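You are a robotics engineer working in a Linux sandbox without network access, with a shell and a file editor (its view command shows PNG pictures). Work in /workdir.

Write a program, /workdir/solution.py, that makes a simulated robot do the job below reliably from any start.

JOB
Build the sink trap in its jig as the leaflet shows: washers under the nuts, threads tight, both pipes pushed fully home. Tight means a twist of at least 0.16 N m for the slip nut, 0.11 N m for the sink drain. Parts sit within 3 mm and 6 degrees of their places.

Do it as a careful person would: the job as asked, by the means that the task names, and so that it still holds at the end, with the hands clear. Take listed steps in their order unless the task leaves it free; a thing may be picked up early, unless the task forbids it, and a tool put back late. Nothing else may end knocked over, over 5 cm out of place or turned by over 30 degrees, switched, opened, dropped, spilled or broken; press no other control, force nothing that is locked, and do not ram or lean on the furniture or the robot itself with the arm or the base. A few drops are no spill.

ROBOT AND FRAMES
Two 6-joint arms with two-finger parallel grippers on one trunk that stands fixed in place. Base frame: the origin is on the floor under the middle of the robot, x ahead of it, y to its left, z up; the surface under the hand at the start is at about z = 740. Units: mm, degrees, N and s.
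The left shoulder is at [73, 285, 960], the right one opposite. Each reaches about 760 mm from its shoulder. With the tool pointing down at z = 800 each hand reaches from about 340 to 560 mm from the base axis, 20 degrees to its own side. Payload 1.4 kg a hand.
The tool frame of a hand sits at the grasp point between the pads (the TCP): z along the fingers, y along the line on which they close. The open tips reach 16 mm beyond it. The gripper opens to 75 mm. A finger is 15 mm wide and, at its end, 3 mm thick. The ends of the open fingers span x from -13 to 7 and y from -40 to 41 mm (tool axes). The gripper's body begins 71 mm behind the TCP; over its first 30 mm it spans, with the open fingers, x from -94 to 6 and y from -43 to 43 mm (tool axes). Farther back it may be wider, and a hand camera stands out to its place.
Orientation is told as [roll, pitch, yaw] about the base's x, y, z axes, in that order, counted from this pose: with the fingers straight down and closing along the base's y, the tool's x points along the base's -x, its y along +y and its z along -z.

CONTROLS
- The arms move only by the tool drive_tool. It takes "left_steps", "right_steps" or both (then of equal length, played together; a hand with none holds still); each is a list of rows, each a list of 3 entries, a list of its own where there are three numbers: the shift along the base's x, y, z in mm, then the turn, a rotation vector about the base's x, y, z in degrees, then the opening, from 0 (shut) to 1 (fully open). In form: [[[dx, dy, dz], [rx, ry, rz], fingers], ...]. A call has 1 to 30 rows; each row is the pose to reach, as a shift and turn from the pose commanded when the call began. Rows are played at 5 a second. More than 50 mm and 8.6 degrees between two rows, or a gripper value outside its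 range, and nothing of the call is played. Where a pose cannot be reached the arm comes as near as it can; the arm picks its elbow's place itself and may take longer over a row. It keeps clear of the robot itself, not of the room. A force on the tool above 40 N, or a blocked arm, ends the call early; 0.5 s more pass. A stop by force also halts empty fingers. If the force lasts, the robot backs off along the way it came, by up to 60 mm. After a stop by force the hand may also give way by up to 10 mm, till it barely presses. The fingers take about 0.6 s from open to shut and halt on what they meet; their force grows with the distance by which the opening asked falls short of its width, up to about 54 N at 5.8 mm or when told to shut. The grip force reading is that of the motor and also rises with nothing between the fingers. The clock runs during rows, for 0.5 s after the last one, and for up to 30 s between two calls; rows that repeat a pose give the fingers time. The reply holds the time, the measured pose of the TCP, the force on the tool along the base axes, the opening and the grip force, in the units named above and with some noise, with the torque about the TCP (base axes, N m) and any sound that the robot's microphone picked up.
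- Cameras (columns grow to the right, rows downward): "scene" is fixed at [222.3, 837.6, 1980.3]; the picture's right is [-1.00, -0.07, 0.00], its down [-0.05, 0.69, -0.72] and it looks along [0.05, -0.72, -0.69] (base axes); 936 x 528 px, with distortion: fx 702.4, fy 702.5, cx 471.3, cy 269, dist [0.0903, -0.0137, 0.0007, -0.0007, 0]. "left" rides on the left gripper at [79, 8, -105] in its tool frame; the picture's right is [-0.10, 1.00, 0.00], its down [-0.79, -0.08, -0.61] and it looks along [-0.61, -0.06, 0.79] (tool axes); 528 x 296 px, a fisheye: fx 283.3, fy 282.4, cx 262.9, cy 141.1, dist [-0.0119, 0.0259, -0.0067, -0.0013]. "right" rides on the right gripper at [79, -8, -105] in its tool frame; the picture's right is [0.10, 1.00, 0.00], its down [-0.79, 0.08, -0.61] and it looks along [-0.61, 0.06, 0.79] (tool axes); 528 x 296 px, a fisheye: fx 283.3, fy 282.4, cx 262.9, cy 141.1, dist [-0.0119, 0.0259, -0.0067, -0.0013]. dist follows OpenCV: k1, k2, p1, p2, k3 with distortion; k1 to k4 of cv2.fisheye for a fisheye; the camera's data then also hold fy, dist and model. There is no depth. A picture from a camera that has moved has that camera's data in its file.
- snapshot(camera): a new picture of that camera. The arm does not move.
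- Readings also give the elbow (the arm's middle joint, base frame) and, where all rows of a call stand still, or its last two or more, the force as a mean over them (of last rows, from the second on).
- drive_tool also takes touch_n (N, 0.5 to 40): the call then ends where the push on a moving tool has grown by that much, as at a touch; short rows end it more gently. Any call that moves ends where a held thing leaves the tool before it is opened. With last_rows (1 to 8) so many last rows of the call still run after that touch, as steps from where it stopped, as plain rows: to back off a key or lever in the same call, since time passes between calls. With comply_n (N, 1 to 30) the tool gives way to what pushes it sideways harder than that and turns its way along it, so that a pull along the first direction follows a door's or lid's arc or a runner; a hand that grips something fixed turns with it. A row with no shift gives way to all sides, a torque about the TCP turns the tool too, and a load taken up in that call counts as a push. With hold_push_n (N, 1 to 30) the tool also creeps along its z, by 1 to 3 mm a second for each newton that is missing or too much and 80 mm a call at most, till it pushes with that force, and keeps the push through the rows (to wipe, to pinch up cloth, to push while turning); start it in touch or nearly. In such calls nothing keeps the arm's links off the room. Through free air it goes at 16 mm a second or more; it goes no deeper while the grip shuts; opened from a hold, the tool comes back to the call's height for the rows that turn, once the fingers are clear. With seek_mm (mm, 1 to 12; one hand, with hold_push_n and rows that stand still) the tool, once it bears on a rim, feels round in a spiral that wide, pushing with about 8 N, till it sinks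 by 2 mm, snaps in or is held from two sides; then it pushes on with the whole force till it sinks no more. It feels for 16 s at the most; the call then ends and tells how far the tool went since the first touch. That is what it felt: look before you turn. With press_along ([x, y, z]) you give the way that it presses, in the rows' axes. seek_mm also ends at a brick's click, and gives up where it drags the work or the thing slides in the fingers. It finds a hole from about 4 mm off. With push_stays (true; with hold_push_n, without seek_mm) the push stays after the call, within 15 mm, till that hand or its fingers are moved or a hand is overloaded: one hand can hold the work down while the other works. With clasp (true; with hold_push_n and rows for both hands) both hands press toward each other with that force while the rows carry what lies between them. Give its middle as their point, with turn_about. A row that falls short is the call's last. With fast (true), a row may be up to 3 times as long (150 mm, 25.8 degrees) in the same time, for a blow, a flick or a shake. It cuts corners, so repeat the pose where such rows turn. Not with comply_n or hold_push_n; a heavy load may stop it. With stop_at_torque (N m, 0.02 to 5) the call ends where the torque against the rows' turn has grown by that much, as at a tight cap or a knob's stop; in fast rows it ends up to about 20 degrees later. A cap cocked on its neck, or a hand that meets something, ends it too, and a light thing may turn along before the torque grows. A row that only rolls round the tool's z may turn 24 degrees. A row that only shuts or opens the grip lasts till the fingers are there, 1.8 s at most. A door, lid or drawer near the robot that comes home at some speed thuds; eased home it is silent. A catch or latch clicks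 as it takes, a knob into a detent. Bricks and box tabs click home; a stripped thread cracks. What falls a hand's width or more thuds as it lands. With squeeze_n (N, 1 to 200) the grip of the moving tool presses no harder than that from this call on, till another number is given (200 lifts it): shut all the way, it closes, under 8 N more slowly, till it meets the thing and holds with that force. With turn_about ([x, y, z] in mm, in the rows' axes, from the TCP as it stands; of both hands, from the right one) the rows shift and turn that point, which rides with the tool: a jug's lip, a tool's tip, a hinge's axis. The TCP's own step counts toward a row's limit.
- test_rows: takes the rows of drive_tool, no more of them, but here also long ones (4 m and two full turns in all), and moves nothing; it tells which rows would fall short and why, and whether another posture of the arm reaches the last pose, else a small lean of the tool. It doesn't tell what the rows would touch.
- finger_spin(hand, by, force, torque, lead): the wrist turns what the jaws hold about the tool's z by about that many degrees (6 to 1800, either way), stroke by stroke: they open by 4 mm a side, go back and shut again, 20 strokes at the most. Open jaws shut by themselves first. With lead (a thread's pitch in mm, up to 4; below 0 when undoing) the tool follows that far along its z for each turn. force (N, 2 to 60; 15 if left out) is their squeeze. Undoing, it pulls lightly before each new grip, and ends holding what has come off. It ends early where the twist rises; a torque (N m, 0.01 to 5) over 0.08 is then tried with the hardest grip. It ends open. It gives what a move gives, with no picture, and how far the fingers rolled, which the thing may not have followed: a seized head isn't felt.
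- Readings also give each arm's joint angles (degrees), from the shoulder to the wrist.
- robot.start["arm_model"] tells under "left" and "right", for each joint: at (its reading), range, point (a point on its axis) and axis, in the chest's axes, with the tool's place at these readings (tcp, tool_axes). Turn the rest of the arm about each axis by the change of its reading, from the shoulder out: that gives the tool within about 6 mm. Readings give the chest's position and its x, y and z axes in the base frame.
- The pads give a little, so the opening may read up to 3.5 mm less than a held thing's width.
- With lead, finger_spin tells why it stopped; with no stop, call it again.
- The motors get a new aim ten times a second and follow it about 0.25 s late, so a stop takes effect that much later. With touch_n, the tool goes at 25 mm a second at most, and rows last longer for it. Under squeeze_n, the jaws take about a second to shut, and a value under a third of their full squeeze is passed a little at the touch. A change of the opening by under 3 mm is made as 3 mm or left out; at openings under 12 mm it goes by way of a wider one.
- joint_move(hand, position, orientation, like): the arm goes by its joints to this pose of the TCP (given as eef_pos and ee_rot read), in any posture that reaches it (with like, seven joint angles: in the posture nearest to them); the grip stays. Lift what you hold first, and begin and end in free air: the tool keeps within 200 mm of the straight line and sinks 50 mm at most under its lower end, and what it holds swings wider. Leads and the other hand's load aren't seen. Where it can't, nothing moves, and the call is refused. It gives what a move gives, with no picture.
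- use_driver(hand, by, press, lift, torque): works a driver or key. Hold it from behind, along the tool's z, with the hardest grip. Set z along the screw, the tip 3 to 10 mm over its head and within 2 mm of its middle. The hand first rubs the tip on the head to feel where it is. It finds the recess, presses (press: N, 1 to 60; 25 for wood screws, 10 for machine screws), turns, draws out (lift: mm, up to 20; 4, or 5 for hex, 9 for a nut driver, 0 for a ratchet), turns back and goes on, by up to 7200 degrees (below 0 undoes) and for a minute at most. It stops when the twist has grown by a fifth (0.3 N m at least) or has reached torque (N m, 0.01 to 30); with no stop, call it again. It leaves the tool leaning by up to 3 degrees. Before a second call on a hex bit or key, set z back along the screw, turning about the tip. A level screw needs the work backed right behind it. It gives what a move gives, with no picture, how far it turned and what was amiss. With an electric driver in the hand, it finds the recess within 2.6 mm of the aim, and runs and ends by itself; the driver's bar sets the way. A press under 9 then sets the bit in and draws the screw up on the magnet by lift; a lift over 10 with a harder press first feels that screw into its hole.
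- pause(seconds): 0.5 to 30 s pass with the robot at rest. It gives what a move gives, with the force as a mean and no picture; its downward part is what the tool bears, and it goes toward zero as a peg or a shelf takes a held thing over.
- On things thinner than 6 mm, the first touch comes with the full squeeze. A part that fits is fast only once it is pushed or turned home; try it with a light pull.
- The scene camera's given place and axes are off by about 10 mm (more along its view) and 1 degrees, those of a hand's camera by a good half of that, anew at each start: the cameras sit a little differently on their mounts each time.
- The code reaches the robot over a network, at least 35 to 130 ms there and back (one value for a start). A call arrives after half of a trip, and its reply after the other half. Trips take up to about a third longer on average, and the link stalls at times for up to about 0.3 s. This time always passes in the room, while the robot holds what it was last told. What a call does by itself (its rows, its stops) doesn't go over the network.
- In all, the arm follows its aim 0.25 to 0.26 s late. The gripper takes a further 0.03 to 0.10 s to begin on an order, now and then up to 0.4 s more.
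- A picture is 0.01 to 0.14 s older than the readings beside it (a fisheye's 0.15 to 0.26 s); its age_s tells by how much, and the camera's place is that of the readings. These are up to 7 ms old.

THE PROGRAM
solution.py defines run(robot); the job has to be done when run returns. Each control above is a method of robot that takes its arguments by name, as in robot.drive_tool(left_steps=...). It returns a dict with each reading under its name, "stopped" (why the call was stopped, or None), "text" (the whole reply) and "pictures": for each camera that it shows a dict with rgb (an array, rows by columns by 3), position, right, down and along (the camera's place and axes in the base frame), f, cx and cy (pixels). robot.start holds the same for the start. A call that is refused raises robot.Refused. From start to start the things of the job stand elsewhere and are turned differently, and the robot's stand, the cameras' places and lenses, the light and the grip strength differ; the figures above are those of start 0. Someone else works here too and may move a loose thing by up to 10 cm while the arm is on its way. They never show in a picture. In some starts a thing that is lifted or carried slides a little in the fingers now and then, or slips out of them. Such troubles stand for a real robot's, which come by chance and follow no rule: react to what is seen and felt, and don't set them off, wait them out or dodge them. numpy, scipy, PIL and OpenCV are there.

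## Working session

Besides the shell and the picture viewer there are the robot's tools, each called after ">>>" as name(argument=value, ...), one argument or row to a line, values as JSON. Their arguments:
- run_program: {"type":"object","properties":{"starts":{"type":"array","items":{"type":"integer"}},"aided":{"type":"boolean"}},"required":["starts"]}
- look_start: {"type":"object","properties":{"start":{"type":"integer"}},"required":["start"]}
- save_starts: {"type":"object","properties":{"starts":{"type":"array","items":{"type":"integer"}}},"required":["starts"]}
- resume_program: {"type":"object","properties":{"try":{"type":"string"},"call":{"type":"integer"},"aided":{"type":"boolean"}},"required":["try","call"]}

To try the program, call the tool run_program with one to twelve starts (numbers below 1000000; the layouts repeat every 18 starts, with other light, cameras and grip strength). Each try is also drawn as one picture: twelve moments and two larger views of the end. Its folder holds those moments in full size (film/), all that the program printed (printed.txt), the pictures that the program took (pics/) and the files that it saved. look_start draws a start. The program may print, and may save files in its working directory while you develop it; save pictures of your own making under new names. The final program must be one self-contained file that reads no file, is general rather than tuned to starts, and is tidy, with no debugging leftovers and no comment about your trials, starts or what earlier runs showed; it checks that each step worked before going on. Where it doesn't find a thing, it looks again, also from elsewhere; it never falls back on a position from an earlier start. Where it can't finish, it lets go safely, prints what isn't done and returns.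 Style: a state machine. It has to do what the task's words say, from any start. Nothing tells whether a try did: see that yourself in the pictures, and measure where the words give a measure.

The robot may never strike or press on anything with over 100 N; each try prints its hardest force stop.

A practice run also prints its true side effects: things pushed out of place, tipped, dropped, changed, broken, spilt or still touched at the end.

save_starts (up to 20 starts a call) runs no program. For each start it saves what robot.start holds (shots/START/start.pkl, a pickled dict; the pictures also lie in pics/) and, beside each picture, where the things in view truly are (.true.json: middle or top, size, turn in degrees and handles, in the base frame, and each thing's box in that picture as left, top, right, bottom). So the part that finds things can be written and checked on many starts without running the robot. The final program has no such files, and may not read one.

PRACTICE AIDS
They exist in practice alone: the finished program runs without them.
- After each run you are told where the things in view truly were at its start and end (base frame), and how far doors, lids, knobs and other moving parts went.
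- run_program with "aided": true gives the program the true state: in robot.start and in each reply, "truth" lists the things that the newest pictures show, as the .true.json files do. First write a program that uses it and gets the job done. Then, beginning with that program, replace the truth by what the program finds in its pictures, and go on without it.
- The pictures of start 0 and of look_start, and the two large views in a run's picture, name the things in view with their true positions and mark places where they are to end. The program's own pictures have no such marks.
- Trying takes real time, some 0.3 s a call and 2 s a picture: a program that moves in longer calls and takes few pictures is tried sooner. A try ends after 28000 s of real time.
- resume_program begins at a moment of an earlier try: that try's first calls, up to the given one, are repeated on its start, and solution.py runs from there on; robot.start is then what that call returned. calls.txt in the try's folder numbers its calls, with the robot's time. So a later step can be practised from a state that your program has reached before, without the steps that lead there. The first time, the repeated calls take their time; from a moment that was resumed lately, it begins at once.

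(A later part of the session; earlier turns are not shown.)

```bash
cd /workdir; cat src/m_bench.py
```

```text
# ---------------------------------------------------------------- the bench: what stands where, and getting about

BALL_POINTS = np.vstack([np.eye(3), -np.eye(3)])
PARKED = HOME + [-30.0, 0, 0, 0, 0, 0]
CLUTTER = Thing('whatever may lie on the table', Shape([Box((-2000, -2000, 0), (2000, 2000, 65))], (0, 0, 0), 3000), pose=shift(0, 0, TABLE_Z))


class Bench:
    def __init__(self, robot):
        self.arms = []
        self.arms += [Arm(robot, 'left', self.arms), Arm(robot, 'right', self.arms)]
        self.chance = np.random.default_rng(0)
        self.jig = Thing('jig', JIG, BROWN, is_round=False)
        self.leaflet = Thing('leaflet', LEAFLET)
        self.board = Thing('peg board', BOARD, WOOD, is_round=False)
        self.pegs = Thing('pegs', PEGS)
        self.parts = make_parts(self.jig)
        self.bare_spots = np.zeros((0, 3))
        self.sightings, self.pictures, self.shunned = [], [], []

    def things(self, *without):
        """All that stands on the table at a known place."""
        without += tuple(arm.held for arm in self.arms)
        return [thing for thing in [self.jig, self.leaflet, self.board, self.pegs] + self.parts
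                if thing.pose is not None and thing not in without]

    def holder(self, part):
        return next((arm for arm in self.arms if arm.held is part), None)

    def loose_parts(self):
        return [part for part in self.parts if part in self.things() and not part.fitted]

    def crowding(self):
        """The loose parts that lie where the trap is to stand, or so close by that it would bar the way to them."""
        site = apply(self.jig.pose, plane_grid(np.arange(-78, 79, 6.0), np.arange(-32, 53, 6.0), 25).reshape(-1, 3))
        return [part for part in self.loose_parts() if part.distance(site).min() < 30]

    def neighbours(self, part):
        """The other loose parts near a part or near the jig, the nearest first."""
        apart = {other: min(norm(other.middle - part.middle) - part.shape.radius, norm(other.middle - self.jig.middle) - 80)
                 for other in self.loose_parts() if other is not part}
        return sorted((other for other in apart if apart[other] < other.shape.radius + 70), key=apart.get)

    def obstacles(self, arm, *without, as_parked=False):
        """What an arm has to keep clear of; as_parked takes the other arm to be out of the way if its hand is empty."""
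        other = arm.other
        if as_parked and other.held is None:
            return self.things(*without) + [TRUNK] + self.parked_arm(other)
        return self.things(*without) + [TRUNK] + ball_things(arm_balls(other, other.joints(), tool_balls(other)))

    @functools.lru_cache(maxsize=None)
    def parked_arm(self, arm):
        return ball_things(arm_balls(arm, PARKED, hand_balls(arm.side, FULL_OPENING)))

    @functools.lru_cache(maxsize=None)
    def meeting_places(self, arm, count=30000):
        """Poses of the tool, between the two arms, in which it could hold out a part, with their costs."""
        tools = shift(self.chance.uniform([260, -170, 880], [520, 170, 1130], (count, 3)))
        tools[:, :3, :3] = Rotation.from_quat(self.chance.normal(size=(count, 4))).as_matrix()
        costs = posture_cost(arm.links.joints(tools), 10)
        usable = np.flatnonzero(costs < 28)[:2500]
        return tools[usable], costs[usable]

    def free_spots(self, part, aside, count=8):
        """Places on the bare table, spread out and near the robot, where a part could be put down."""
        spots, others = self.bare_spots, self.things(part)
        room = np.min([other.distance(spots + 8 * UP) - (70 if other is self.jig else 35) for other in others + [TRUNK]], 0)
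        ranges = np.array([np.linalg.norm((spots - arm.links.base)[:, :2], axis=1) for arm in self.arms])
        costs = np.where(room > part.shape.radius, np.abs(ranges - 420).min(0) + (0.2 if aside else 1) * ranges.max(0), np.inf)
        chosen = []
        while len(chosen) < count and np.isfinite(costs).any():
            chosen.append(spots[np.argmin(costs)])
            costs[np.linalg.norm(spots - chosen[-1], axis=1) < 75] = np.inf
        return chosen

    def room(self, arm, q, as_parked=False):
        return gaps(arm_balls(arm, q, tool_balls(arm)), self.obstacles(arm, as_parked=as_parked) + [CLUTTER])

    def distaste(self, arm, Q):
        """A cost for postures like those in which this arm has just had trouble."""
        return sum(50 * np.exp(-np.linalg.norm(Q - q, axis=-1) / 20) for hand, q in self.shunned if hand is arm)

    # -- moving

    def go(self, arm, q):
        """Take an arm through free air to true joint angles."""
        arm.drift = np.zeros(6)
        for clutter in ([CLUTTER], [CLUTTER], [], []):
            path = find_path(arm, arm.joints(), q, tool_balls(arm), self.obstacles(arm) + clutter, self.chance)
            if path is not None:
                break
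        else:
            raise Trouble('there is no free way for the %s arm' % arm.name)
        for via in path:
            self.get_in_step(arm)
            before = arm.q
            if arm.follow(arm.eased(arm.q, arm.readings_for(via)), rest=int(via is path[-1])):
                raise Trouble('the %s arm was stopped on its way' % arm.name)
        arm.learn_lag(np.abs(arm.q - before) > 3)
        self.get_in_step(arm)

    def get_in_step(self, arm):
        if not arm.in_step and gaps(arm_balls(arm, arm.joints(), tool_balls(arm)), self.obstacles(arm)) > 12:
            arm.jump(arm.q)

    def park(self, arm):
        if arm.held is None and travel(arm.joints(), PARKED) > 60:
            self.go(arm, PARKED)

    # -- looking

    def look(self, arm):
        picture = arm.look()
        self.label(picture)
        return picture

    def screens(self, arm, *without):
        """What may hide things from an arm's camera."""
        other, camera = arm.other, (arm.tool() @ arm.seat)[:3, 3]
        hand = moved_balls(other.tool(), hand_balls(other.side, other.opening)) + [0, 0, 0, 3.0]
        things = self.things(self.leaflet, self.pegs, *without) + [ball_thing(hand)]
        return [thing for thing in things if norm(thing.middle - camera) < thing.shape.radius + 260]

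    def label(self, picture):
        """Class a picture's pixels by colour, leaving out the white of the leaflet, the jig's labels and the robot."""
        picture.hues = colours(picture)
        picture.kind = picture.hues.copy()
        into, other = inv(picture.pose), picture.arm.other
        for thing, faces in ((self.jig, JIG_LABELS), (self.leaflet, [LEAFLET_FACE])):
            for face in faces if thing.pose is not None else ():
                picture.paint(picture.kind, apply(into @ thing.pose, face), UNKNOWN)
        balls = moved_balls(into, arm_balls(other, other.true_joints(picture.other_q), hand_balls(other.side, FULL_OPENING)))
        for ball in balls[balls[:, 2] > 2 * balls[:, 3]]:
            radius = 1.15 * picture.focal[0] * ball[3] / norm(ball[:3])
            cv2.circle(picture.kind, np.round(picture.project(ball[:3])).astype(int), int(radius) + 2, UNKNOWN, -1)

    def recalibrate(self):
        self.jig.pose = calibrate(self.arms, self.sightings, self.jig.pose)
        for picture in self.pictures:
            picture.place()

    def best_view(self, arm, Q, costs, target):
        """The cheapest of the viewpoints that has room and a free line of sight, with its cost."""
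        for batch in np.array_split(np.argsort(costs)[:400], 16):
            for i in batch[self.room(arm, Q[batch], True) > ROOMY + 8] if len(batch) else ():
                eye = (arm.links.tool(Q[i]) @ arm.seat)[:3, 3]
                sight = np.linspace(target + 35 * unit(eye - target), eye, 40)
                if all(thing.distance(sight).min() > 9 for thing in self.things() if norm(thing.middle - target) > 30):
                    return costs[i], arm, Q[i]
        return np.inf, arm, None

    def aim_at(self, target, seen=(), near=170.0, square_to=(0, 0, 0)):
        """Bring a camera close to a point, away from the camera places `seen`. Returns its arm, or None."""
        options = []
        for arm in self.arms:
            Q, ranges = viewpoints(arm, target, near, near + 280, 8, self.chance)
            sides = unit((arm.links.tool(Q) @ arm.seat)[:, :3, 3] - target)
            costs = ranges + 0.1 * travel(arm.q, Q) + 150 * np.maximum(0.6 - sides[:, 2], 0) + 300 * np.abs(sides @ square_to)
            for eye in seen:
                costs += 500 * np.maximum(0.55 - np.linalg.norm(sides - unit(eye - target), axis=1), 0)
            options.append(self.best_view(arm, Q, costs, target) if arm.held is None else (np.inf, arm, None))
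        _, arm, q = min(options, key=lambda option: option[0])
        if q is None:
            return None
        self.park(arm.other)
        self.go(arm, q)
        return arm

    def look_at(self, target, times, known=(), near=170.0):
        """Take close pictures of a point, from other sides than the known ones, till there are so many."""
        taken = []
        for _ in range(times - len(known)):
            arm = self.aim_at(target, [picture.pose[:3, 3] for picture in [*known, *taken]], near)
            if arm:
                taken.append(self.look(arm))
        return taken

    def sweep(self, look, offset=0.0):
        """Swing each arm over the table, high up. Returns the pictures taken on the way."""
        pictures = []
        for arm in self.arms:
            self.park(arm.other)
            for k, azimuth in enumerate(np.arange(-40 if arm.side < 0 else -100, 61, 20) + offset):
                q = np.array([azimuth, -16, 112, 62, 90, 0.0] if k % 2 else [azimuth, 0, 103, 84, 90, 0.0])
                if self.room(arm, q) > ROOMY + 5:
                    self.go(arm, q)
                    pictures.append(look(arm))
        return pictures

    # -- the jig and the arms' calibration

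    def find_jig(self):
        for arm in self.arms:
            if seat_camera(arm, [p for p in self.pictures if p.arm is arm]) < 0.7:
                raise Trouble('the %s camera does not show its own fingers' % arm.name)
        for picture in self.pictures:
            picture.place()
        found = [(*search_jig(picture), picture) for picture in self.pictures]
        support, sighting, picture = max(found, key=lambda one: one[0])
        if support < 0.62:
            raise Trouble('the jig was not found')
        self.jig.pose = picture.pose @ sighting.T
        self.sightings = [sighting for support, sighting, picture in found
                          if support > 0.62 and norm((picture.pose @ sighting.T - self.jig.pose)[:3, 3]) < 90]
        self.recalibrate()
        for picture in self.pictures:
            self.label(picture)
        self.leaflet.pose = find_leaflet(self.calibrated_pictures(), self.jig.pose)

    def calibrated_pictures(self):
        return [p for p in self.pictures if any(sighting.arm is p.arm for sighting in self.sightings)]

    def study_jig(self, arm, count=7):
        """Look at the jig in postures that differ as much as they can, to learn how the arm stands."""
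        self.park(arm.other)
        target = self.jig.middle
        Q, ranges = viewpoints(arm, target, 230, 640, 14, self.chance, 8000)
        for _ in range(count if len(Q) else 0):
            used = [sighting.q for sighting in self.sightings if sighting.arm is arm] + [arm.q]
            q = self.best_view(arm, Q, 0.25 * ranges - cdist(Q * [1.5, 1.5, 1.5, 1, 1, 1], np.multiply(used, [1.5, 1.5, 1.5, 1, 1, 1])).min(1), target)[2]
            if q is None:
                break
            self.go(arm, q)
            picture = self.look(arm)
            self.pictures.append(picture)
            T = inv(picture.pose) @ self.jig.pose
            outline = Outline(picture, JIG, T, spacing=5)
            guesses = [(U, ((8, 6, 4), (3, 2))) for U in slid(outline, T, 40 if len(used) < 4 else 15, 2)] if outline.count > 30 else []
            support, sighting = sight_jig(picture, guesses)
            if support < 0.62:
                support, sighting = search_jig(picture)
            if support > 0.62:
                self.sightings.append(sighting)
                self.jig.pose = calibrate(self.arms, self.sightings, self.jig.pose)

    # -- the parts

    def find_board(self, pictures):
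        """Find the peg board, whose pegs face the same way as the jig's labels."""
        self.identify([self.board], pictures)
        if self.board.pose is not None:
            self.pegs.pose = self.board.pose @ rot_z(0 if self.board.pose[:3, 0] @ self.jig.pose[:3, 0] > 0 else 180)

    def note_bare_table(self, pictures):
        view = TopView(pictures, TABLE, self.jig.pose, 0, 150)
        bare = cv2.erode((view.map > 0).astype(np.uint8), np.ones((31, 31), np.uint8), borderValue=0) > 0
        self.bare_spots = view.points[::7, ::7][bare[::7, ::7]]

    def level_for(self, thing, point):
        """The height over the table at which a thing would rest at this point: on a peg, the board or the jig's plate."""
        bases = [(self.pegs, 22.0)] * (thing.colour in (BLUE, RED)) + [(self.board, 14.0), (self.jig, 10.1)]
        for base, height in bases:
            if base in self.things(thing) and base.distance(np.array([[point[0], point[1], TABLE_Z + height - 3]]))[0] < 0:
                return height
        return 0.0

    def top_view(self, pictures, colour):
        view = TopView(pictures, colour, self.jig.pose, 20 if colour in (BLUE, RED) else 15, 330)
        for thing in self.things(self.jig, self.board, self.pegs):
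            view.erase(thing, 8)
        return view

    def judge(self, thing, guess, pictures, reach=20.0, least=0.25, thorough=True):
        """Fit a loose thing from a guess. Its score suffers if it would hover, or sink into something."""
        others = self.things(self.leaflet, thing)
        score, pose = locate(thing, guess, pictures, [other for other in others if other is not self.pegs], reach, least,
                             self.chance if thorough else None)
        skin = apply(pose, thing.shape.surface(3.0))
        gap = gaps(np.hstack([skin, 0 * skin[:, :1]]), others)
        return score - 0.015 * max(abs(gap) - 5, 0), pose

    def grounded(self, thing, pose):
        """A fitted pose set right in tilt and height, as far as the thing evidently lies flat on something."""
        middle, up = apply(pose, thing.shape.middle), pose[2, :3]
        for tilt in thing.tilts:
            normal = rot_x(tilt)[2, :3]
            if thing.is_round:
                normal = apply(rot_z(heading(up) - heading(normal)), normal)
            if angle_between(up, normal) < 6:
                pose = about(middle, swing(pose[:3, :3] @ normal, UP)) @ pose
                break
        skin = apply(pose, thing.shape.surface(1.5))
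        lowest = skin[skin[:, 2] < skin[:, 2].min() + 0.7].mean(0)
        drop = skin[:, 2].min() - TABLE_Z - self.level_for(thing, lowest)
        return shift(0, 0, -drop * (abs(drop) < 10)) @ pose

    def polish(self, thing, score, pose, pictures):
        """Try to better a weak fit by starting again from poses near it."""
        for k in range(30):
            if score > 0.75:
                break
            jolt = nudge(self.chance.normal(size=6) * [4, 4, 3, 12, 12, 15] * self.chance.uniform(0.3, 1.3) * (k > 0))
            guess = about(apply(pose, thing.shape.middle), jolt) @ pose
            score, pose = max((score, pose), self.judge(thing, guess, pictures, 12.0, thorough=k % 8 == 0), key=lambda fitted: fitted[0])
        return score, pose

    def identify(self, wanted, pictures):
        """Set the poses of those wanted things that the pictures show."""
        views, found = {colour: self.top_view(pictures, colour) for colour in {thing.colour for thing in wanted}}, []
        for kind in {thing.shape: thing for thing in wanted}.values():
            for tilt in kind.tilts:
                for guess in views[kind.colour].places_for(kind, tilt, 2 if kind.shape.radius > 60 else 3 + len(wanted)):
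                    guess = shift(0, 0, self.level_for(kind, apply(guess, kind.shape.middle))) @ guess
                    score, pose = self.judge(kind, guess, pictures, thorough=False)
                    found.append((score - 0.04 * (tilt != kind.tilts[0]), pose, kind.shape))

        def is_vacant(pose, shape):
            return all(np.mean(part.distance(apply(pose, shape.surface(8.0))) < 6) < 0.25 for part in self.parts if part in self.things())

        tried = []
        for score, pose, shape in sorted(found, key=lambda one: -one[0]):
            thing = next((thing for thing in wanted if thing.shape is shape and thing.pose is None), None)
            if thing and score > 0.25 and tried.count(shape) < 4 and is_vacant(pose, shape):
                tried.append(shape)
                if shape.radius < 60:
                    score, pose = self.polish(thing, score, pose, pictures)
                if score > (0.52 if shape.radius < 60 else 0.45):
                    thing.pose = self.grounded(thing, pose)

    def look_closer(self, pictures, times):
        """Take close pictures of whatever the pictures show that is not accounted for. Returns them."""
        view, taken = self.top_view(pictures, NEUTRAL), []
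        disc = stencil(plane_grid(*[np.arange(-17, 18)] * 2, 0).reshape(-1, 3)[:, :2] * 0.9, view.CELL, 12)
        spots = [T[:3, 3] + 18 * UP for score, T in view.best_places(lambda yaw: disc, [0], 12, 42) if score > 0.22]
        for spot in sorted(spots, key=lambda spot: -spot[1]):
            near = [p for p in taken if norm(p.pose[:3, 3] - spot) < 260 and p.shows(p.pixels(spot + 25 * BALL_POINTS)).all()]
            taken += self.look_at(spot, times, near)
        return self.without_trap(taken)

    def without_trap(self, pictures):
        """Blank out the white and chrome of what has been built so far."""
        skins = [apply(part.pose, part.shape.surface(8.0)) for part in self.parts if part.fitted]
        for picture in pictures if skins else ():
            covered, points = np.zeros_like(picture.kind), apply(inv(picture.pose), np.vstack(skins))
            for point in points[points[:, 2] > 30]:
                cv2.circle(covered, np.round(picture.project(point)).astype(int), int(9 * picture.focal[0] / norm(point)) + 2, 1, -1)
            picture.kind[(covered > 0) & (picture.kind == NEUTRAL)] = UNKNOWN
        return pictures

    def forget_moved(self, pictures):
        """Forget the places of loose things that the pictures show to have gone."""
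        for thing in self.things(self.jig, self.leaflet, self.pegs, *[part for part in self.parts if part.fitted]):
            view = TopView(pictures, thing.colour, self.jig.pose, thing.middle[2] - TABLE_Z, 330)
            near = np.linalg.norm(view.points - thing.middle, axis=-1) < thing.shape.radius
            under = view.map[near][thing.distance(view.points[near]) < (0 if thing is self.board else 4)]
            note('log', 'still there', thing.name, np.mean(under > -0.3))
            if thing is self.board and np.mean(under > -0.3) < 0.7:
                self.board.pose = self.pegs.pose = None
            elif thing is not self.board and np.mean(under > -0.3) < 0.15:
                thing.lose(thing.middle)

    def take_stock(self, pictures):
        """Find all the things whose places are not known, beginning with these pictures."""
        self.forget_moved(self.without_trap(pictures))
        if self.board.pose is None:
            self.find_board(pictures)
        self.identify([part for part in self.missing() if part.shape.radius > 60 or part.colour in (BLUE, RED)], pictures)
        pictures = pictures + self.look_closer(pictures, 2)
        self.identify(self.missing(), pictures)
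        self.note_bare_table(pictures)

    def missing(self):
        return [part for part in self.parts if part.pose is None]
```

```bash
cd /workdir; cat src/n_route.py src/p_handle.py
```

```text
# ---------------------------------------------------------------- how a part gets from where it is to where it goes

BACK_OFF, LIFT = 45.0, 30.0
Move = collections.namedtuple('Move', 'kind arm tool grip width opening', defaults=(None,) * 4)


def posture_cost(q, least=5.0):
    """How awkward joint angles are; infinite within `least` degrees of a limit."""
    margin = joint_margin(q)
    cost = (2 * np.maximum(15 - margin, 0) + 0.6 * np.maximum(80 - q[..., 2], 0) + 1.2 * np.maximum(62 - q[..., 2], 0)
            + 0.2 * np.abs(q[..., 4] - 90) + 0.04 * np.abs(q[..., 5]))
    return np.where(margin > least, cost, np.inf)


def drawn_back(tool, distance=BACK_OFF):
    return tool @ shift(np.multiply.outer(distance, -UP))


class Route:
    """Plans the picks, hand-overs and rests on the table that bring one part home, or out of the way."""
    PICK, PASS, PUT, DOUBT = 30.0, 110.0, 70.0, 12.0

    def __init__(self, bench, part, aside=False, ignoring=()):
        self.bench, self.part, self.aside = bench, part, aside
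        self.things = bench.things(part, *ignoring) + [TRUNK]
        self.grips, self.widths, self.costs = part.grips, part.widths, part.grip_costs
        self.holder = bench.holder(part)
        if self.holder:
            self.grips = np.concatenate([self.grips, [inv(self.holder.hold)]])
            self.widths, self.costs = np.append(self.widths, self.holder.width), np.append(self.costs, 0.0)
        self.rests = self.resting_places() + [part.pose]
        self.goal = part.goal()
        self.homing = {arm: self.homing_costs(arm) for arm in bench.arms}

    def plan(self):
        start = (self.holder, len(self.grips) - 1) if self.holder else (None, -1)
        return cheapest_route(start, self.moves, lambda state: state == 'home' or (self.aside and state[0] is None and state[1] >= 0), 900)

    def resting_places(self):
        part, places = self.part, []
        for spot in self.bench.free_spots(part, self.aside):
            for tilt in part.tilts[:1] if part.is_round else part.tilts:
                yaws = range(0, 360, 45) if tilt % 180 else [0]
                places += [shift(spot) @ rot_z(yaw) @ part.resting(tilt) for yaw in yaws]
        return places

    def is_held(self, arm, g):
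        """Whether this is the grip that the arm has now, which is judged more mildly."""
        return self.holder is arm and g == len(self.grips) - 1

    # -- what is in reach

    def reach_costs(self, arm, pose, away, g=slice(None), stroke=0.0):
        """Costs, by grip and spin, of holding the part at a pose, moving it by `away` and drawing the hand back."""
        tools = pose @ self.part.spins @ self.grips[g][..., None, :, :]
        least = 2.0 if self.is_held(arm, g) else 5.0
        cost = posture_cost(arm.links.joints(tools), least)
        usable = np.isfinite(cost)
        further = [shift(away) @ tools[usable], drawn_back(tools[usable])]
        if stroke:
            further.append(pose @ rot_z(-stroke) @ inv(pose) @ tools[usable])
        cost[usable] = (cost[usable] + sum(posture_cost(arm.links.joints(T), least) for T in further)) / (1 + len(further))
        return tools, cost

    def homing_cost(self, arm, g=slice(None)):
        """As reach_costs, for the part's place; grips are dearer the less the camera sees of the joint."""
        part = self.part
        tools, cost = self.reach_costs(arm, self.goal, -part.run * self.goal[:3, :3] @ part.way, g, part.stroke)
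        seen = apply(inv(self.grips[g] @ arm.seat), [part.mouth + 12 * part.way])[..., 0, :]
        off = np.degrees(np.arctan2(np.abs(seen[..., :2]), seen[..., 2:])) - [30, 20]
        aslant = np.degrees(np.arccos(np.clip(np.abs(self.grips[g][..., :3, 2] @ part.way), 0, 1)))
        return tools, cost + (3 * np.maximum(off, 0).sum(-1) + 0.4 * np.maximum(aslant - 25, 0) + self.costs[g])[..., None]

    def homing_costs(self, arm):
        costs = self.homing_cost(arm)[1].min(1)
        if self.holder is arm:
            costs[-1] = self.homing_cost(arm, len(costs) - 1)[1].min()
        return costs + (np.inf if self.aside else 0.0)

    def estimate(self, arm):
        """For each grip, a guess of the cost still to come."""
        best = min(costs.min() for costs in self.homing.values())
        return np.full(len(self.grips), self.PUT) if self.aside else np.minimum(self.homing[arm], best + self.PASS + 25)

    # -- what has room

    def room_for(self, arm, tool, pose, width, away, least):
        """Test a grip on the part at a pose. Returns a cost and the opening with which to come or go, or None."""
        things = self.things + self.bench.parked_arm(arm.other)
        carried = arm.links.joints(shift(np.outer([0, 0.3, 0.6, 1], away)) @ tool)
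        if gaps(arm_balls(arm, carried, hand_balls(arm.side, width + 3)), things).min() < least:
            return None
        if gaps(arm_balls(arm, carried[-1], load_balls(self.part, inv(tool) @ pose)), things) < 1.0:
            return None
        things = things + [Thing('itself', self.part.shape, pose=pose)]
        empty, best = arm.links.joints(drawn_back(tool, np.linspace(0, BACK_OFF, 7))), None
        for play in (22, 14, 8):
            opening = min(width + play, FULL_OPENING)
            balls = arm_balls(arm, empty, hand_balls(arm.side, opening))
            gap = gaps(balls, things)
            if gap.min() > least and gap[-1] > 8:
                bulk = gaps(balls[:, balls[0, :, 3] > 7], things).min()
                cost = 4 * max(5 - gap.min(), 0) + 3 * max(12 - bulk, 0) + 0.5 * (22 - play)
                best = min(best or (np.inf,), (cost, opening)) if bulk > 4 else best
        return best

    def test(self, kind, arm, g, pose):
        away = LIFT * UP if kind != 'place' else -self.part.run * pose[:3, :3] @ self.part.way
        tools, costs = self.homing_cost(arm, g) if kind == 'place' else self.reach_costs(arm, pose, away, g)
        least_cost, costs = costs.min(), costs + self.bench.distaste(arm, arm.links.joints(tools))
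        results, least = [], -2.5 if self.is_held(arm, g) else 0.7
        for s in np.argsort(costs)[:18:1 if self.part.is_round and kind == 'pick' else 3]:
            room = self.room_for(arm, tools[s], pose, self.widths[g], away, least) if np.isfinite(costs[s]) else None
            if room:
                move = Move(kind, arm, tools[s], inv(pose) @ tools[s] if kind == 'pick' else self.grips[g], self.widths[g], room[1])
                results.append((costs[s] - least_cost + room[0] - self.DOUBT, move))
                if room[0] < 15 or len(results) > 3:
                    break
        return min(results, key=lambda result: result[0], default=None)

    def test_pass(self, giver, g, h):
        """Find where the giver, with grip g, can hold out the part for the other hand to take with grip h."""
        taker, options = giver.other, []
        openings = [min(self.widths[k] + 20, FULL_OPENING) for k in (g, h)]
        for spin in self.part.spins[::3]:
            across = inv(self.grips[g]) @ spin @ self.grips[h]
            backs = np.linspace(0, BACK_OFF, 4)
            apart = min(ball_gap(moved_balls(drawn_back(across, backs), hand_balls(taker.side, openings[1])), hand_balls(giver.side, self.widths[g])),
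                        ball_gap(moved_balls(drawn_back(IDENTITY, backs), hand_balls(giver.side, openings[0])),
                                 moved_balls(across, hand_balls(taker.side, self.widths[h]))))
            if apart > 5:
                tools, costs = self.bench.meeting_places(giver)
                costs = costs + posture_cost(taker.links.joints(tools @ across), 8) + 3 * max(14 - apart, 0)
                options += [(costs[i], tools[i], across, spin) for i in np.argsort(costs)[:10] if np.isfinite(costs[i])]
        for cost, tool, across, spin in sorted(options, key=lambda option: option[0])[:14]:
            giving, taking = giver.links.joints(drawn_back(tool, backs)), taker.links.joints(drawn_back(tool @ across, backs))
            if min(joint_margin(giving).min(), joint_margin(taking).min()) < 5:
                continue
            load = load_balls(self.part, inv(self.grips[g]))
            first, second = arm_balls(giver, giving, hand_balls(giver.side, 75)), arm_balls(taker, taking, hand_balls(taker.side, 75))
            bulky = first[0, :, 3] > 20
            if (min(gaps(balls, self.things).min() for balls in (first, second, moved_balls(tool, load))) > 30
                    and min(ball_gap(first[:, bulky], second[0]), ball_gap(second[:, bulky], first[0])) > 20):
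                return cost - 25 - self.DOUBT, Move('pass', taker, tool, spin @ self.grips[h], self.widths[h], openings[1])
        return None

    def moves(self, state):
        arm, k = state
        if arm is None:
            for arm in self.bench.arms:
                costs, rest = self.reach_costs(arm, self.rests[k], LIFT * UP)[1].min(1) + self.costs, self.estimate(arm)
                for g in np.flatnonzero(np.isfinite(costs[:len(self.part.grips)])):
                    yield self.PICK + costs[g] + self.DOUBT, rest[g], (arm, g), functools.partial(self.test, 'pick', arm, g, self.rests[k])
            return
        if np.isfinite(self.homing[arm][k]):
            yield self.homing[arm][k] + self.DOUBT, 0.0, 'home', functools.partial(self.test, 'place', arm, k, self.goal)
        if self.part.passable and not self.aside:
            rest = self.estimate(arm.other)[:len(self.part.grips)]
            for h in np.argsort(rest + self.bench.chance.uniform(0, 30, len(rest)))[:150]:
                if np.isinf(self.homing[arm.other][h]) or self.can_place(arm.other, h):
                    yield self.PASS + 25 + self.costs[h] + self.DOUBT, rest[h], (arm.other, h), functools.partial(self.test_pass, arm, k, h)
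        rest = 0.0 if self.aside else self.PICK + min(self.estimate(arm).min(), self.estimate(arm.other).min()) + 25
        costs = self.reach_costs(arm, np.array(self.rests[:-1])[:, None], LIFT * UP, k)[1].min(1) if len(self.rests) > 1 else []
        for r in np.flatnonzero(np.isfinite(costs)):
            yield self.PUT + costs[r] + self.DOUBT, rest, (None, r), functools.partial(self.test, 'put', arm, k, self.rests[r])

    @functools.lru_cache(maxsize=None)
    def can_place(self, arm, g):
        return self.test('place', arm, g, self.goal) is not None


# ---------------------------------------------------------------- taking, handing over and putting down

class Lost(Trouble):
    def __init__(self, part):
        super().__init__('the %s is not where it should be' % part.name)


def checked(stopped, doing):
    if stopped:
        raise Trouble('the hand was stopped while %s' % doing)


def find_thread(bench, part):
    """Look at the tailpiece till it is clear which end is threaded, and make that its upper end."""
    pictures, votes = [], 0.0
    for _ in range(5):
        for picture in bench.look_at(part.middle, len(pictures) + 1, pictures):
            pictures.append(picture)
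            score, pose = bench.judge(part, part.pose, [picture])
            if score < 0.45:
                raise Lost(part)
            votes += thread_vote(picture, inv(picture.pose) @ pose, in_camera(picture, bench.screens(picture.arm, part)))
            note('log', 'thread', score, votes)
        if len(pictures) > 1 and abs(votes) > 1.5:
            break
    if votes < 0:
        part.pose = part.pose @ about(part.shape.middle, rot_x(180))


def stand_off(bench, move):
    """Bring a hand, opened as planned, to where it begins to reach for a part."""
    arm = move.arm
    arm.grip(move.opening)
    bench.go(arm, arm.links.joints(drawn_back(move.tool)))


def reach_in(bench, part, move, planned, doubt):
    """From the stand-off, put the open fingers round the part, watching it on the way."""
    arm = move.arm
    gauge = Gauge(bench, arm, part, doubt)
    aim = Aim(PAD, UP, across=1.6 * part.leeway, along=part.leeway, tilt=2.0, spin=2.0)

    def goal():
        return likeness(part, part.pose, planned) @ move.grip

    play = (move.opening - move.width) / 2
    for back in (22.0, 8.0):
        checked(arm.glide(drawn_back(goal(), back)), 'reaching for the ' + part.name)
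        arm.settle(drawn_back(goal(), back), Aim(PAD, arm.tool()[:3, 2], across=0.4 * play, along=4.0, tilt=3.0))
        if gauge.look()[part] < 0.35:
            raise Lost(part)
    arm.settle(goal(), aim)
    gauge.look()
    left = arm.settle(goal(), aim)
    note('reached', arm, left, difference(arm.tool(), goal()))


def close_on(part, move):
    """Shut the fingers on the part and note how it lies in them."""
    arm = move.arm
    hold = inv(arm.tool()) @ part.pose
    arm.grip(0.0, part.squeeze)
    note('closed', arm, move.width)
    if not max(move.width - 7, 1.5) < arm.opening < move.width + 4:
        raise Trouble('the fingers did not close on the ' + part.name)
    slip = as_nudge(likeness(part, hold, inv(move.grip)) @ move.grip) * [1, 0, 1, 0, 1, 0]
    arm.held, arm.hold, arm.width = part, nudge(slip) @ inv(move.grip), move.width


def is_empty(arm):
    return arm.opening < max(arm.width - 9, 1.5)


def sees_hold(bench, arm):
    """Whether the part is still in the hand; if it has slid there, this finds out how."""
    hold = arm.hold
    for doubt in () if is_empty(arm) else (GRIPPED, SLID, SLID, 2 * SLID):
        if Gauge(bench, arm, in_hand=doubt).look()[arm.held] > 0.45:
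            return True
        arm.hold = hold
    return False


def check_hold(bench, arm):
    if not sees_hold(bench, arm):
        raise Trouble('the %s has slipped' % arm.held.name)


def let_go(arm, opening):
    """Open the hand and draw it back."""
    part = arm.held
    arm.grip(opening)
    arm.held = None
    checked(arm.glide(drawn_back(arm.tool())), 'leaving the ' + part.name)


def pick(bench, part, move):
    arm, planned = move.arm, part.pose
    bench.park(arm.other)
    stand_off(bench, move)
    picture = bench.look(arm)
    score, pose = bench.judge(part, part.pose, [picture])
    note('spotted', part, score, pose, picture)
    if score < 0.45:
        raise Lost(part)
    part.pose = pose
    reach_in(bench, part, move, planned, LOOSE)
    close_on(part, move)
    checked(arm.glide(shift(LIFT * UP) @ arm.tool()), 'lifting the ' + part.name)
    check_hold(bench, arm)


def hand_over(bench, part, move):
    taker, giver = move.arm, move.arm.other
    bench.park(taker)
    bench.go(giver, giver.links.joints(move.tool))
    check_hold(bench, giver)
    part.pose = planned = giver.tool() @ giver.hold
    stand_off(bench, move._replace(tool=planned @ move.grip))
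    Gauge(bench, taker, part, HANDED).look()
    reach_in(bench, part, move, planned, HANDED)
    close_on(part, move)
    let_go(giver, min(giver.width + 20, FULL_OPENING))
    check_hold(bench, taker)
    bench.park(giver)


def put(bench, part, move):
    arm, rest = move.arm, move.tool @ inv(move.grip)
    bench.park(arm.other)
    bench.go(arm, arm.links.joints(shift(LIFT * UP) @ move.tool))
    check_hold(bench, arm)
    goal = likeness(part, rest, arm.tool() @ arm.hold) @ inv(arm.hold)
    checked(arm.glide(shift(4 * UP) @ goal), 'putting down the ' + part.name)
    arm.settle(shift(4 * UP) @ goal, Aim(PAD, across=3))
    checked(arm.glide(shift(-1.5 * UP) @ goal, pace=4), 'putting down the ' + part.name)
    part.pose = rest
    let_go(arm, move.opening)


def retreat(bench, arm):
    """Get a hand out of a tight spot: upward if it holds something, else opened and backward."""
    if arm.held is None and arm.fingers == 0 and arm.opening > 3:
        arm.grip(arm.opening + 13)
    if gaps(arm_balls(arm, arm.joints(), tool_balls(arm)), bench.obstacles(arm) + [CLUTTER] * (arm.held is None)) < 15:
        goals = [shift(way * UP) @ arm.tool() if arm.held else drawn_back(arm.tool(), way) for way in (40.0, 25.0, 10.0)]
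        for goal in [goal for goal in goals if joint_margin(arm.links.joints(goal)) > 0][:1]:
            arm.glide(goal)


def set_down(bench, arm):
    """Lay what the hand holds on a free spot of the table, however it lies in the fingers."""
    part, balls, options = arm.held, tool_balls(arm, min(arm.opening + 16, FULL_OPENING)), []
    for spot in bench.free_spots(part, True):
        turns = outward(heading(spot - arm.links.base), bench.chance.uniform(-10, 50, 200), bench.chance.uniform(-115, 115, 200))
        low = np.min(moved_balls(turns, balls) @ [0, 0, 1, -1.0], -1)
        middles = apply(turns, [apply(arm.hold, part.shape.middle)])[:, 0]
        tools = shift(np.column_stack([spot[:2] - middles[:, :2], TABLE_Z + 8 - low])) @ turns
        costs = middles[:, 2] - low + sum(0.1 * posture_cost(arm.links.joints(shift(up * UP) @ tools)) for up in (0, 60))
        costs[gaps(arm_balls(arm, arm.links.joints(tools), balls), bench.obstacles(arm, as_parked=True)) < 7] = np.inf
        options.append((costs.min(), tools[np.argmin(costs)]))
    cost, tool = min(options, key=lambda option: option[0], default=(np.inf, None))
    if np.isinf(cost):
        raise Trouble('there is nowhere to put the %s down' % part.name)
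    bench.park(arm.other)
    bench.go(arm, arm.links.joints(shift(60 * UP) @ tool))
    arm.glide(tool, pace=6)
    part.lose(apply(arm.tool() @ arm.hold, part.shape.middle))
    let_go(arm, arm.opening + 16)
```

```bash
cd /workdir; sh() { awk -v a=$2 -v b=$3 '$1>=a && $1<=b' runs/059_start$1/log.txt | grep -v "STATE plan\|STATE choose\|STATE handle\|reached${4:+\|$4}" | sed 's/depth //; s/  */ /g' | cut -c1-${W:-150}; }; sh 21 680 790 '#'; echo; sh 23 650 760 '#'
```

```text
687 closed 30.9 32 59.2
691 PLAN tailpiece place l z55 t30 j3=77 o22
691 STATE bring tailpiece t=1250 cpu=91
694 look -51.4 side 4.9 tilt 0.7 F [-4. 1. -0.] w 30.8
694 STATE insert tailpiece t=1258 cpu=91
701 look -44.2 side 1.6 tilt 1.0 F [ 2. -0. -0.] w 30.8
706 look -39.5 side 1.8 tilt 1.6 F [0. 1. 0.] w 30.8
715 look -40.0 side 0.6 tilt 1.4 F [1. 0. 0.] w 30.8
716 advance 0 -38.0 side 0.9 tilt 1.6 F [ 1. -0. -0.] w 30.8
717 advance 0 -33.7 side 0.4 tilt 2.1 F [ 0. -1. 0.] w 30.8
718 advance 0 -33.6 side 0.7 tilt 2.2 F [-2. 1. 0.] w 30.8
719 advance 0 -33.7 side 0.7 tilt 2.1 F [-3. 2. 1.] w 30.9
720 look -34.7 side 0.3 tilt 2.7 F [-3. 2. 1.] w 30.9
721 advance 0 -35.1 side 0.6 tilt 2.6 F [-5. 3. -1.] w 30.8
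722 advance 0 -27.2 side 1.5 tilt 3.4 F [ 1. -1. 0.] w 30.9
723 look -27.0 side 3.8 tilt 3.7 F [ 1. -1. 0.] w 30.9
724 advance 0 -25.7 side 2.8 tilt 4.0 F [-3. 2. -1.] w 30.9
725 advance 0 -25.3 side 2.8 tilt 4.1 F [ 2. -1. -1.] w 30.9
726 advance 0 -24.6 side 3.0 tilt 4.2 F [ 4. -2. 0.] w 30.8
727 advance 0 -24.5 side 2.2 tilt 4.2 F [ 2. -1. -1.] w 30.9
728 advance 0 -22.6 side 2.0 tilt 4.4 F [0. 0. 0.] w 30.8
729 advance 0 -22.5 side 2.3 tilt 4.4 F [ 0. 0. -0.] w 30.9
730 advance 0 -19.9 side 1.8 tilt 4.7 F [-1. 0. -0.] w 30.9
731 look -20.3 side 4.0 tilt 5.8 F [-1. 0. -0.] w 30.9
732 advance 0 -17.6 side 4.5 tilt 6.1 F [ 2. -1. 0.] w 30.9
733 advance 0 -17.1 side 4.0 tilt 6.2 F [-2. 1. 1.] w 30.9
734 advance 0 -17.1 side 4.1 tilt 6.3 F [-1. -1. -0.] w 30.8
735 advance 0 -16.8 side 3.9 tilt 6.2 F [-4. 3. -0.] w 30.9
736 advance 0 -16.9 side 3.7 tilt 6.2 F [-0. 1. 1.] w 30.9
737 look -17.9 side 3.9 tilt 7.0 F [-0. 1. 1.] w 30.9
738 advance 2 -18.2 side 4.4 tilt 6.8 F [ 2. -1. 0.] w 30.9
739 advance 2 -16.9 side 4.9 tilt 6.8 F [ 3. -3. 1.] w 30.9
740 advance 2 -15.0 side 4.6 tilt 6.7 F [ 4. -3. 3.] w 30.9
741 advance 2 -14.9 side 4.7 tilt 6.7 F [ 2. -1. 2.] w 30.9
742 advance 2 -14.8 side 4.8 tilt 6.7 F [ 4. -2. 3.] w 30.9
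743 look -15.1 side 3.8 tilt 6.9 F [ 4. -2. 3.] w 30.9
743 TROUBLE the tailpiece sticks on its way in
743 STATE recover tailpiece t=1304 cpu=94
747 PLAN tailpiece place l z55 t33 j3=82 o22
747 STATE bring tailpiece t=1311 cpu=94
749 look -48.8 side 3.2 tilt 0.8 F [ 6. -2. -0.] w 30.9
749 STATE insert tailpiece t=1315 cpu=95
758 look -44.8 side 1.8 tilt 1.5 F [-1. 0. -0.] w 30.9
767 look -40.1 side 0.9 tilt 1.9 F [ 2. -1. -1.] w 30.9
770 look -40.0 side 0.3 tilt 1.8 F [ 3. -2. 1.] w 30.9
771 advance 0 -32.1 side 2.3 tilt 2.7 F [-3. 1. -1.] w 30.9
772 look -33.4 side 1.3 tilt 3.6 F [-3. 1. -1.] w 30.9
773 advance 0 -30.6 side 2.9 tilt 3.9 F [-1. 0. 1.] w 30.9
774 advance 0 -26.0 side 3.5 tilt 4.5 F [ 1. -1. -1.] w 30.9
775 advance 0 -22.1 side 3.6 tilt 5.2 F [ 1. -0. -1.] w 30.9
776 advance 0 -20.3 side 3.6 tilt 5.6 F [-3. 1. 1.] w 30.9
777 look -20.2 side 4.7 tilt 6.7 F [-3. 1. 1.] w 30.9
778 advance 0 -18.2 side 4.4 tilt 7.0 F [0. 0. 1.] w 30.9
779 advance 0 -17.9 side 4.5 tilt 7.1 F [-3. 1. -0.] w 30.9
780 advance 0 -16.6 side 4.1 tilt 7.3 F [-3. 1. -1.] w 30.9
781 advance 0 -14.4 side 5.0 tilt 7.6 F [-2. 1. -0.] w 30.9
782 advance 0 -14.4 side 5.2 tilt 7.8 F [-1. -0. -1.] w 30.9
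783 advance 0 -16.8 side 5.3 tilt 7.8 F [-5. 2. -1.] w 30.9
784 advance 0 -14.7 side 4.7 tilt 8.2 F [-3. 2. 0.] w 30.9
785 look -16.3 side 5.5 tilt 9.0 F [-3. 2. 0.] w 30.9
786 advance 2 -16.8 side 6.3 tilt 9.2 F [-0. -1. -1.] w 30.9
787 advance 2 -16.5 side 6.3 tilt 9.2 F [ 1. -1. 0.] w 30.9
788 look -16.0 side 6.1 tilt 9.3 F [ 1. -1. 0.] w 30.9
788 TROUBLE the tailpiece sticks on its way in
788 STATE recover tailpiece t=1354 cpu=100

655 look -41.0 side 0.8 tilt 0.8 F [-2. 1. -2.] w 31.1
663 look -39.5 side 2.1 tilt 1.6 F [-2. 1. -2.] w 31.1
672 look -38.9 side 0.7 tilt 1.2 F [-1. 0. -2.] w 31.1
673 advance 0 -34.3 side 0.0 tilt 1.7 F [-2. 1. -2.] w 31.1
674 advance 0 -34.3 side 0.3 tilt 1.7 F [-2. 1. -2.] w 31.1
675 advance 0 -34.1 side 0.6 tilt 1.6 F [-2. 1. -1.] w 31.1
676 look -34.5 side 0.7 tilt 1.7 F [-2. 1. -1.] w 31.1
677 advance 0 -34.5 side 1.0 tilt 1.7 F [-1. -1. -0.] w 31.1
678 advance 0 -34.5 side 1.1 tilt 1.7 F [-1. 1. -1.] w 31.1
679 look -35.2 side 1.1 tilt 1.8 F [-1. 1. -1.] w 31.1
684 look -39.4 side 0.7 tilt 1.3 F [ 2. -0. -0.] w 31.1
693 look -41.5 side 0.2 tilt 1.3 F [-1. 0. -1.] w 31.1
694 advance 0 -34.1 side 0.6 tilt 1.9 F [-4. 1. -3.] w 31.1
695 advance 0 -29.4 side 1.3 tilt 2.1 F [-1. 1. -2.] w 31.1
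696 look -30.1 side 8.5 tilt 2.8 F [-1. 1. -2.] w 31.1
697 advance 0 -31.2 side 5.3 tilt 1.7 F [ 1. -1. -1.] w 31.1
698 advance 0 -30.9 side 4.8 tilt 1.4 F [-2. 0. -2.] w 31.1
699 advance 0 -30.7 side 4.5 tilt 1.1 F [ 0. -1. -1.] w 31.1
700 look -30.2 side 5.7 tilt 1.4 F [ 0. -1. -1.] w 31.1
701 advance 0 -29.8 side 5.7 tilt 1.5 F [-0. -0. -1.] w 31.1
702 advance 0 -29.9 side 5.5 tilt 1.5 F [-1. 0. -1.] w 31.1
703 advance 0 -29.9 side 5.4 tilt 1.5 F [-0. 0. -1.] w 31.1
704 look -29.5 side 5.4 tilt 2.1 F [-0. 0. -1.] w 31.1
705 advance 2 -30.1 side 5.7 tilt 2.1 F [ 1. 0. -0.] w 31.1
706 advance 2 -30.0 side 5.6 tilt 2.0 F [-0. 0. -1.] w 31.1
707 look -30.4 side 5.9 tilt 2.2 F [-0. 0. -1.] w 31.1
707 TROUBLE the tailpiece sticks on its way in
707 STATE recover tailpiece t=1225 cpu=85
711 PLAN tailpiece place l z54 t53 j3=85 o22
711 STATE bring tailpiece t=1230 cpu=86
713 look -55.3 side 9.2 tilt 0.6 F [1. 1. 1.] w 31.1
713 STATE insert tailpiece t=1234 cpu=86
718 look -46.3 side 2.8 tilt 2.5 F [-0. 1. -0.] w 31.1
727 look -38.9 side 0.8 tilt 1.9 F [-1. 1. -2.] w 31.1
734 look -38.6 side 0.3 tilt 1.4 F [-1. 0. -1.] w 31.1
735 advance 0 -36.2 side 0.8 tilt 1.2 F [ 1. 0. -0.] w 31.1
736 advance 0 -36.3 side 0.8 tilt 1.2 F [-1. 0. -0.] w 31.1
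737 advance 0 -36.1 side 1.4 tilt 1.2 F [-2. 1. -2.] w 31.1
738 look -36.0 side 0.9 tilt 0.7 F [-2. 1. -2.] w 31.1
744 look -40.1 side 0.8 tilt 0.5 F [-0. 0. -1.] w 31.1
747 look -40.1 side 0.2 tilt 0.7 F [-1. 1. -1.] w 31.1
748 advance 0 -36.2 side 0.4 tilt 0.4 F [-2. 0. -1.] w 31.1
749 advance 0 -35.9 side 1.0 tilt 0.8 F [ 1. -1. -1.] w 31.1
750 advance 0 -35.8 side 1.3 tilt 0.8 F [-2. 1. -1.] w 31.1
751 look -36.2 side 1.0 tilt 0.5 F [-2. 1. -1.] w 31.1
754 look -39.5 side 1.0 tilt 0.7 F [-1. 0. -2.] w 31.1
756 look -39.6 side 0.4 tilt 1.0 F [-1. 1. -2.] w 31.1
757 advance 0 -35.8 side 0.7 tilt 0.8 F [-0. -1. -0.] w 31.1
758 advance 0 -35.7 side 1.4 tilt 1.0 F [-3. 1. -1.] w 31.1
759 advance 0 -35.7 side 2.1 tilt 0.9 F [-3. 2. -1.] w 31.1
760 look -36.3 side 2.1 tilt 1.2 F [-3. 2. -1.] w 31.1
```

```bash
cd /workdir; cat dev/g.py; grep -l seek_mm runs/*/calls.txt | head; head -3 runs/059_start21/calls.txt | cut -c1-300; sed -n '716,717p' runs/059_start21/calls.txt | cut -c1-400; grep "#gauge" runs/059_start21/log.txt | awk '$1>=715 && $1<=743' | sed 's/  */ /g' | cut -c1-250; ls runs/059_start21 | grep -v ck_
```

```text
import sys,glob,cv2,numpy as np
from lib import grid
d=glob.glob(f'/workdir/runs/{sys.argv[1]}*')[0]; ims=[]
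for n in sys.argv[2:]:
    im=cv2.imread(f'{d}/g/{n}.jpg'); im=im[60:-110,130:-130] if len(sys.argv)>3 else im
    im=np.ascontiguousarray(cv2.resize(im,None,fx=.7,fy=.7,interpolation=cv2.INTER_AREA)); cv2.putText(im,n,(5,25),0,.8,(0,255,255),2); ims.append(im)
cv2.imwrite('/workdir/dev/v.png',grid(ims,min(len(ims),2 if len(ims) in (2,4) else 3)))
1 1.6 s joint_move
2 2.6 s joint_move
3 5.7 s drive_tool
716 1279.8 s drive_tool
717 1280.8 s drive_tool
715 #gauge l jig 0.64/73 bend 0.96/46 washer 0.00/6 washer 0.76/25 nut 0.73/125 nut 0.77/159 tailpiece 0.79/177 drift [ 0.1 0. 0. 0. -0.1 0. ] tailpiece [ 0. -0. 0. -0. -0.1 0. ] bend [-0.1 0.1 0. -0.1 -0.1 0. ]
720 #gauge l jig 0.80/95 bend 0.83/52 washer 0.00/5 washer 0.84/25 nut 0.63/131 nut 0.81/159 tailpiece 0.80/178 drift [ 0. -0.1 -0. 0. 0.1 -0.2] tailpiece [ 0.1 0.1 -0.1 -0.3 0.2 0.2] bend [-0.1 0.1 0. 0.2 -0.4 -0. ]
723 #gauge l jig 0.76/108 bend 0.85/61 washer 0.00/4 washer 0.92/24 nut 0.72/144 nut 0.81/165 tailpiece 0.78/145 drift [-0. 0. 0. -0.1 -0.2 -0.3] tailpiece [-0.5 0. 0.4 0.1 -0.2 -0.1] bend [ 0. -0.1 0.1 0.7 -0.1 0.2]
731 #gauge l jig 0.76/136 bend 0.83/83 washer 0.00/7 washer 0.92/25 nut 0.59/164 nut 0.82/168 tailpiece 0.78/135 drift [-0.1 0. -0. 0. -0. 0. ] tailpiece [-0.4 0.1 0.4 0.2 -0.2 -0.2] bend [-0.1 -0.2 0. 0.6 -1.4 0.2]
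737 #gauge l jig 0.85/149 bend 0.88/90 washer 0.00/5 washer 0.67/27 nut 0.62/163 nut 0.75/173 tailpiece 0.79/131 drift [-0.2 -0.1 -0. 0.2 -0.1 0.1] tailpiece [-0.3 0.1 0.3 -0.1 0. -0. ] bend [-0.5 -0.1 0.2 -0.2 -1. 0.1]
743 #gauge l jig 0.85/149 bend 0.89/98 washer 0.00/6 washer 0.85/27 nut 0.55/168 nut 0.75/174 tailpiece 0.77/127 drift [-0. -0.1 -0. 0.2 -0. 0.2] tailpiece [-0.1 0.1 0.1 0. 0. -0. ] bend [-0.1 -0.1 0.2 -0.4 -0.5 0.2]
calls.txt
film
film.png
g
lag.txt
log.txt
pics
printed.txt
solution.py
```

```bash
cd /workdir/dev; python g.py 059_start21 715 723 743 788 2>&1 | tail -3; python -c "
import cv2; print(cv2.imread('v.png').shape)"
```

```text
(728, 896, 3)
```

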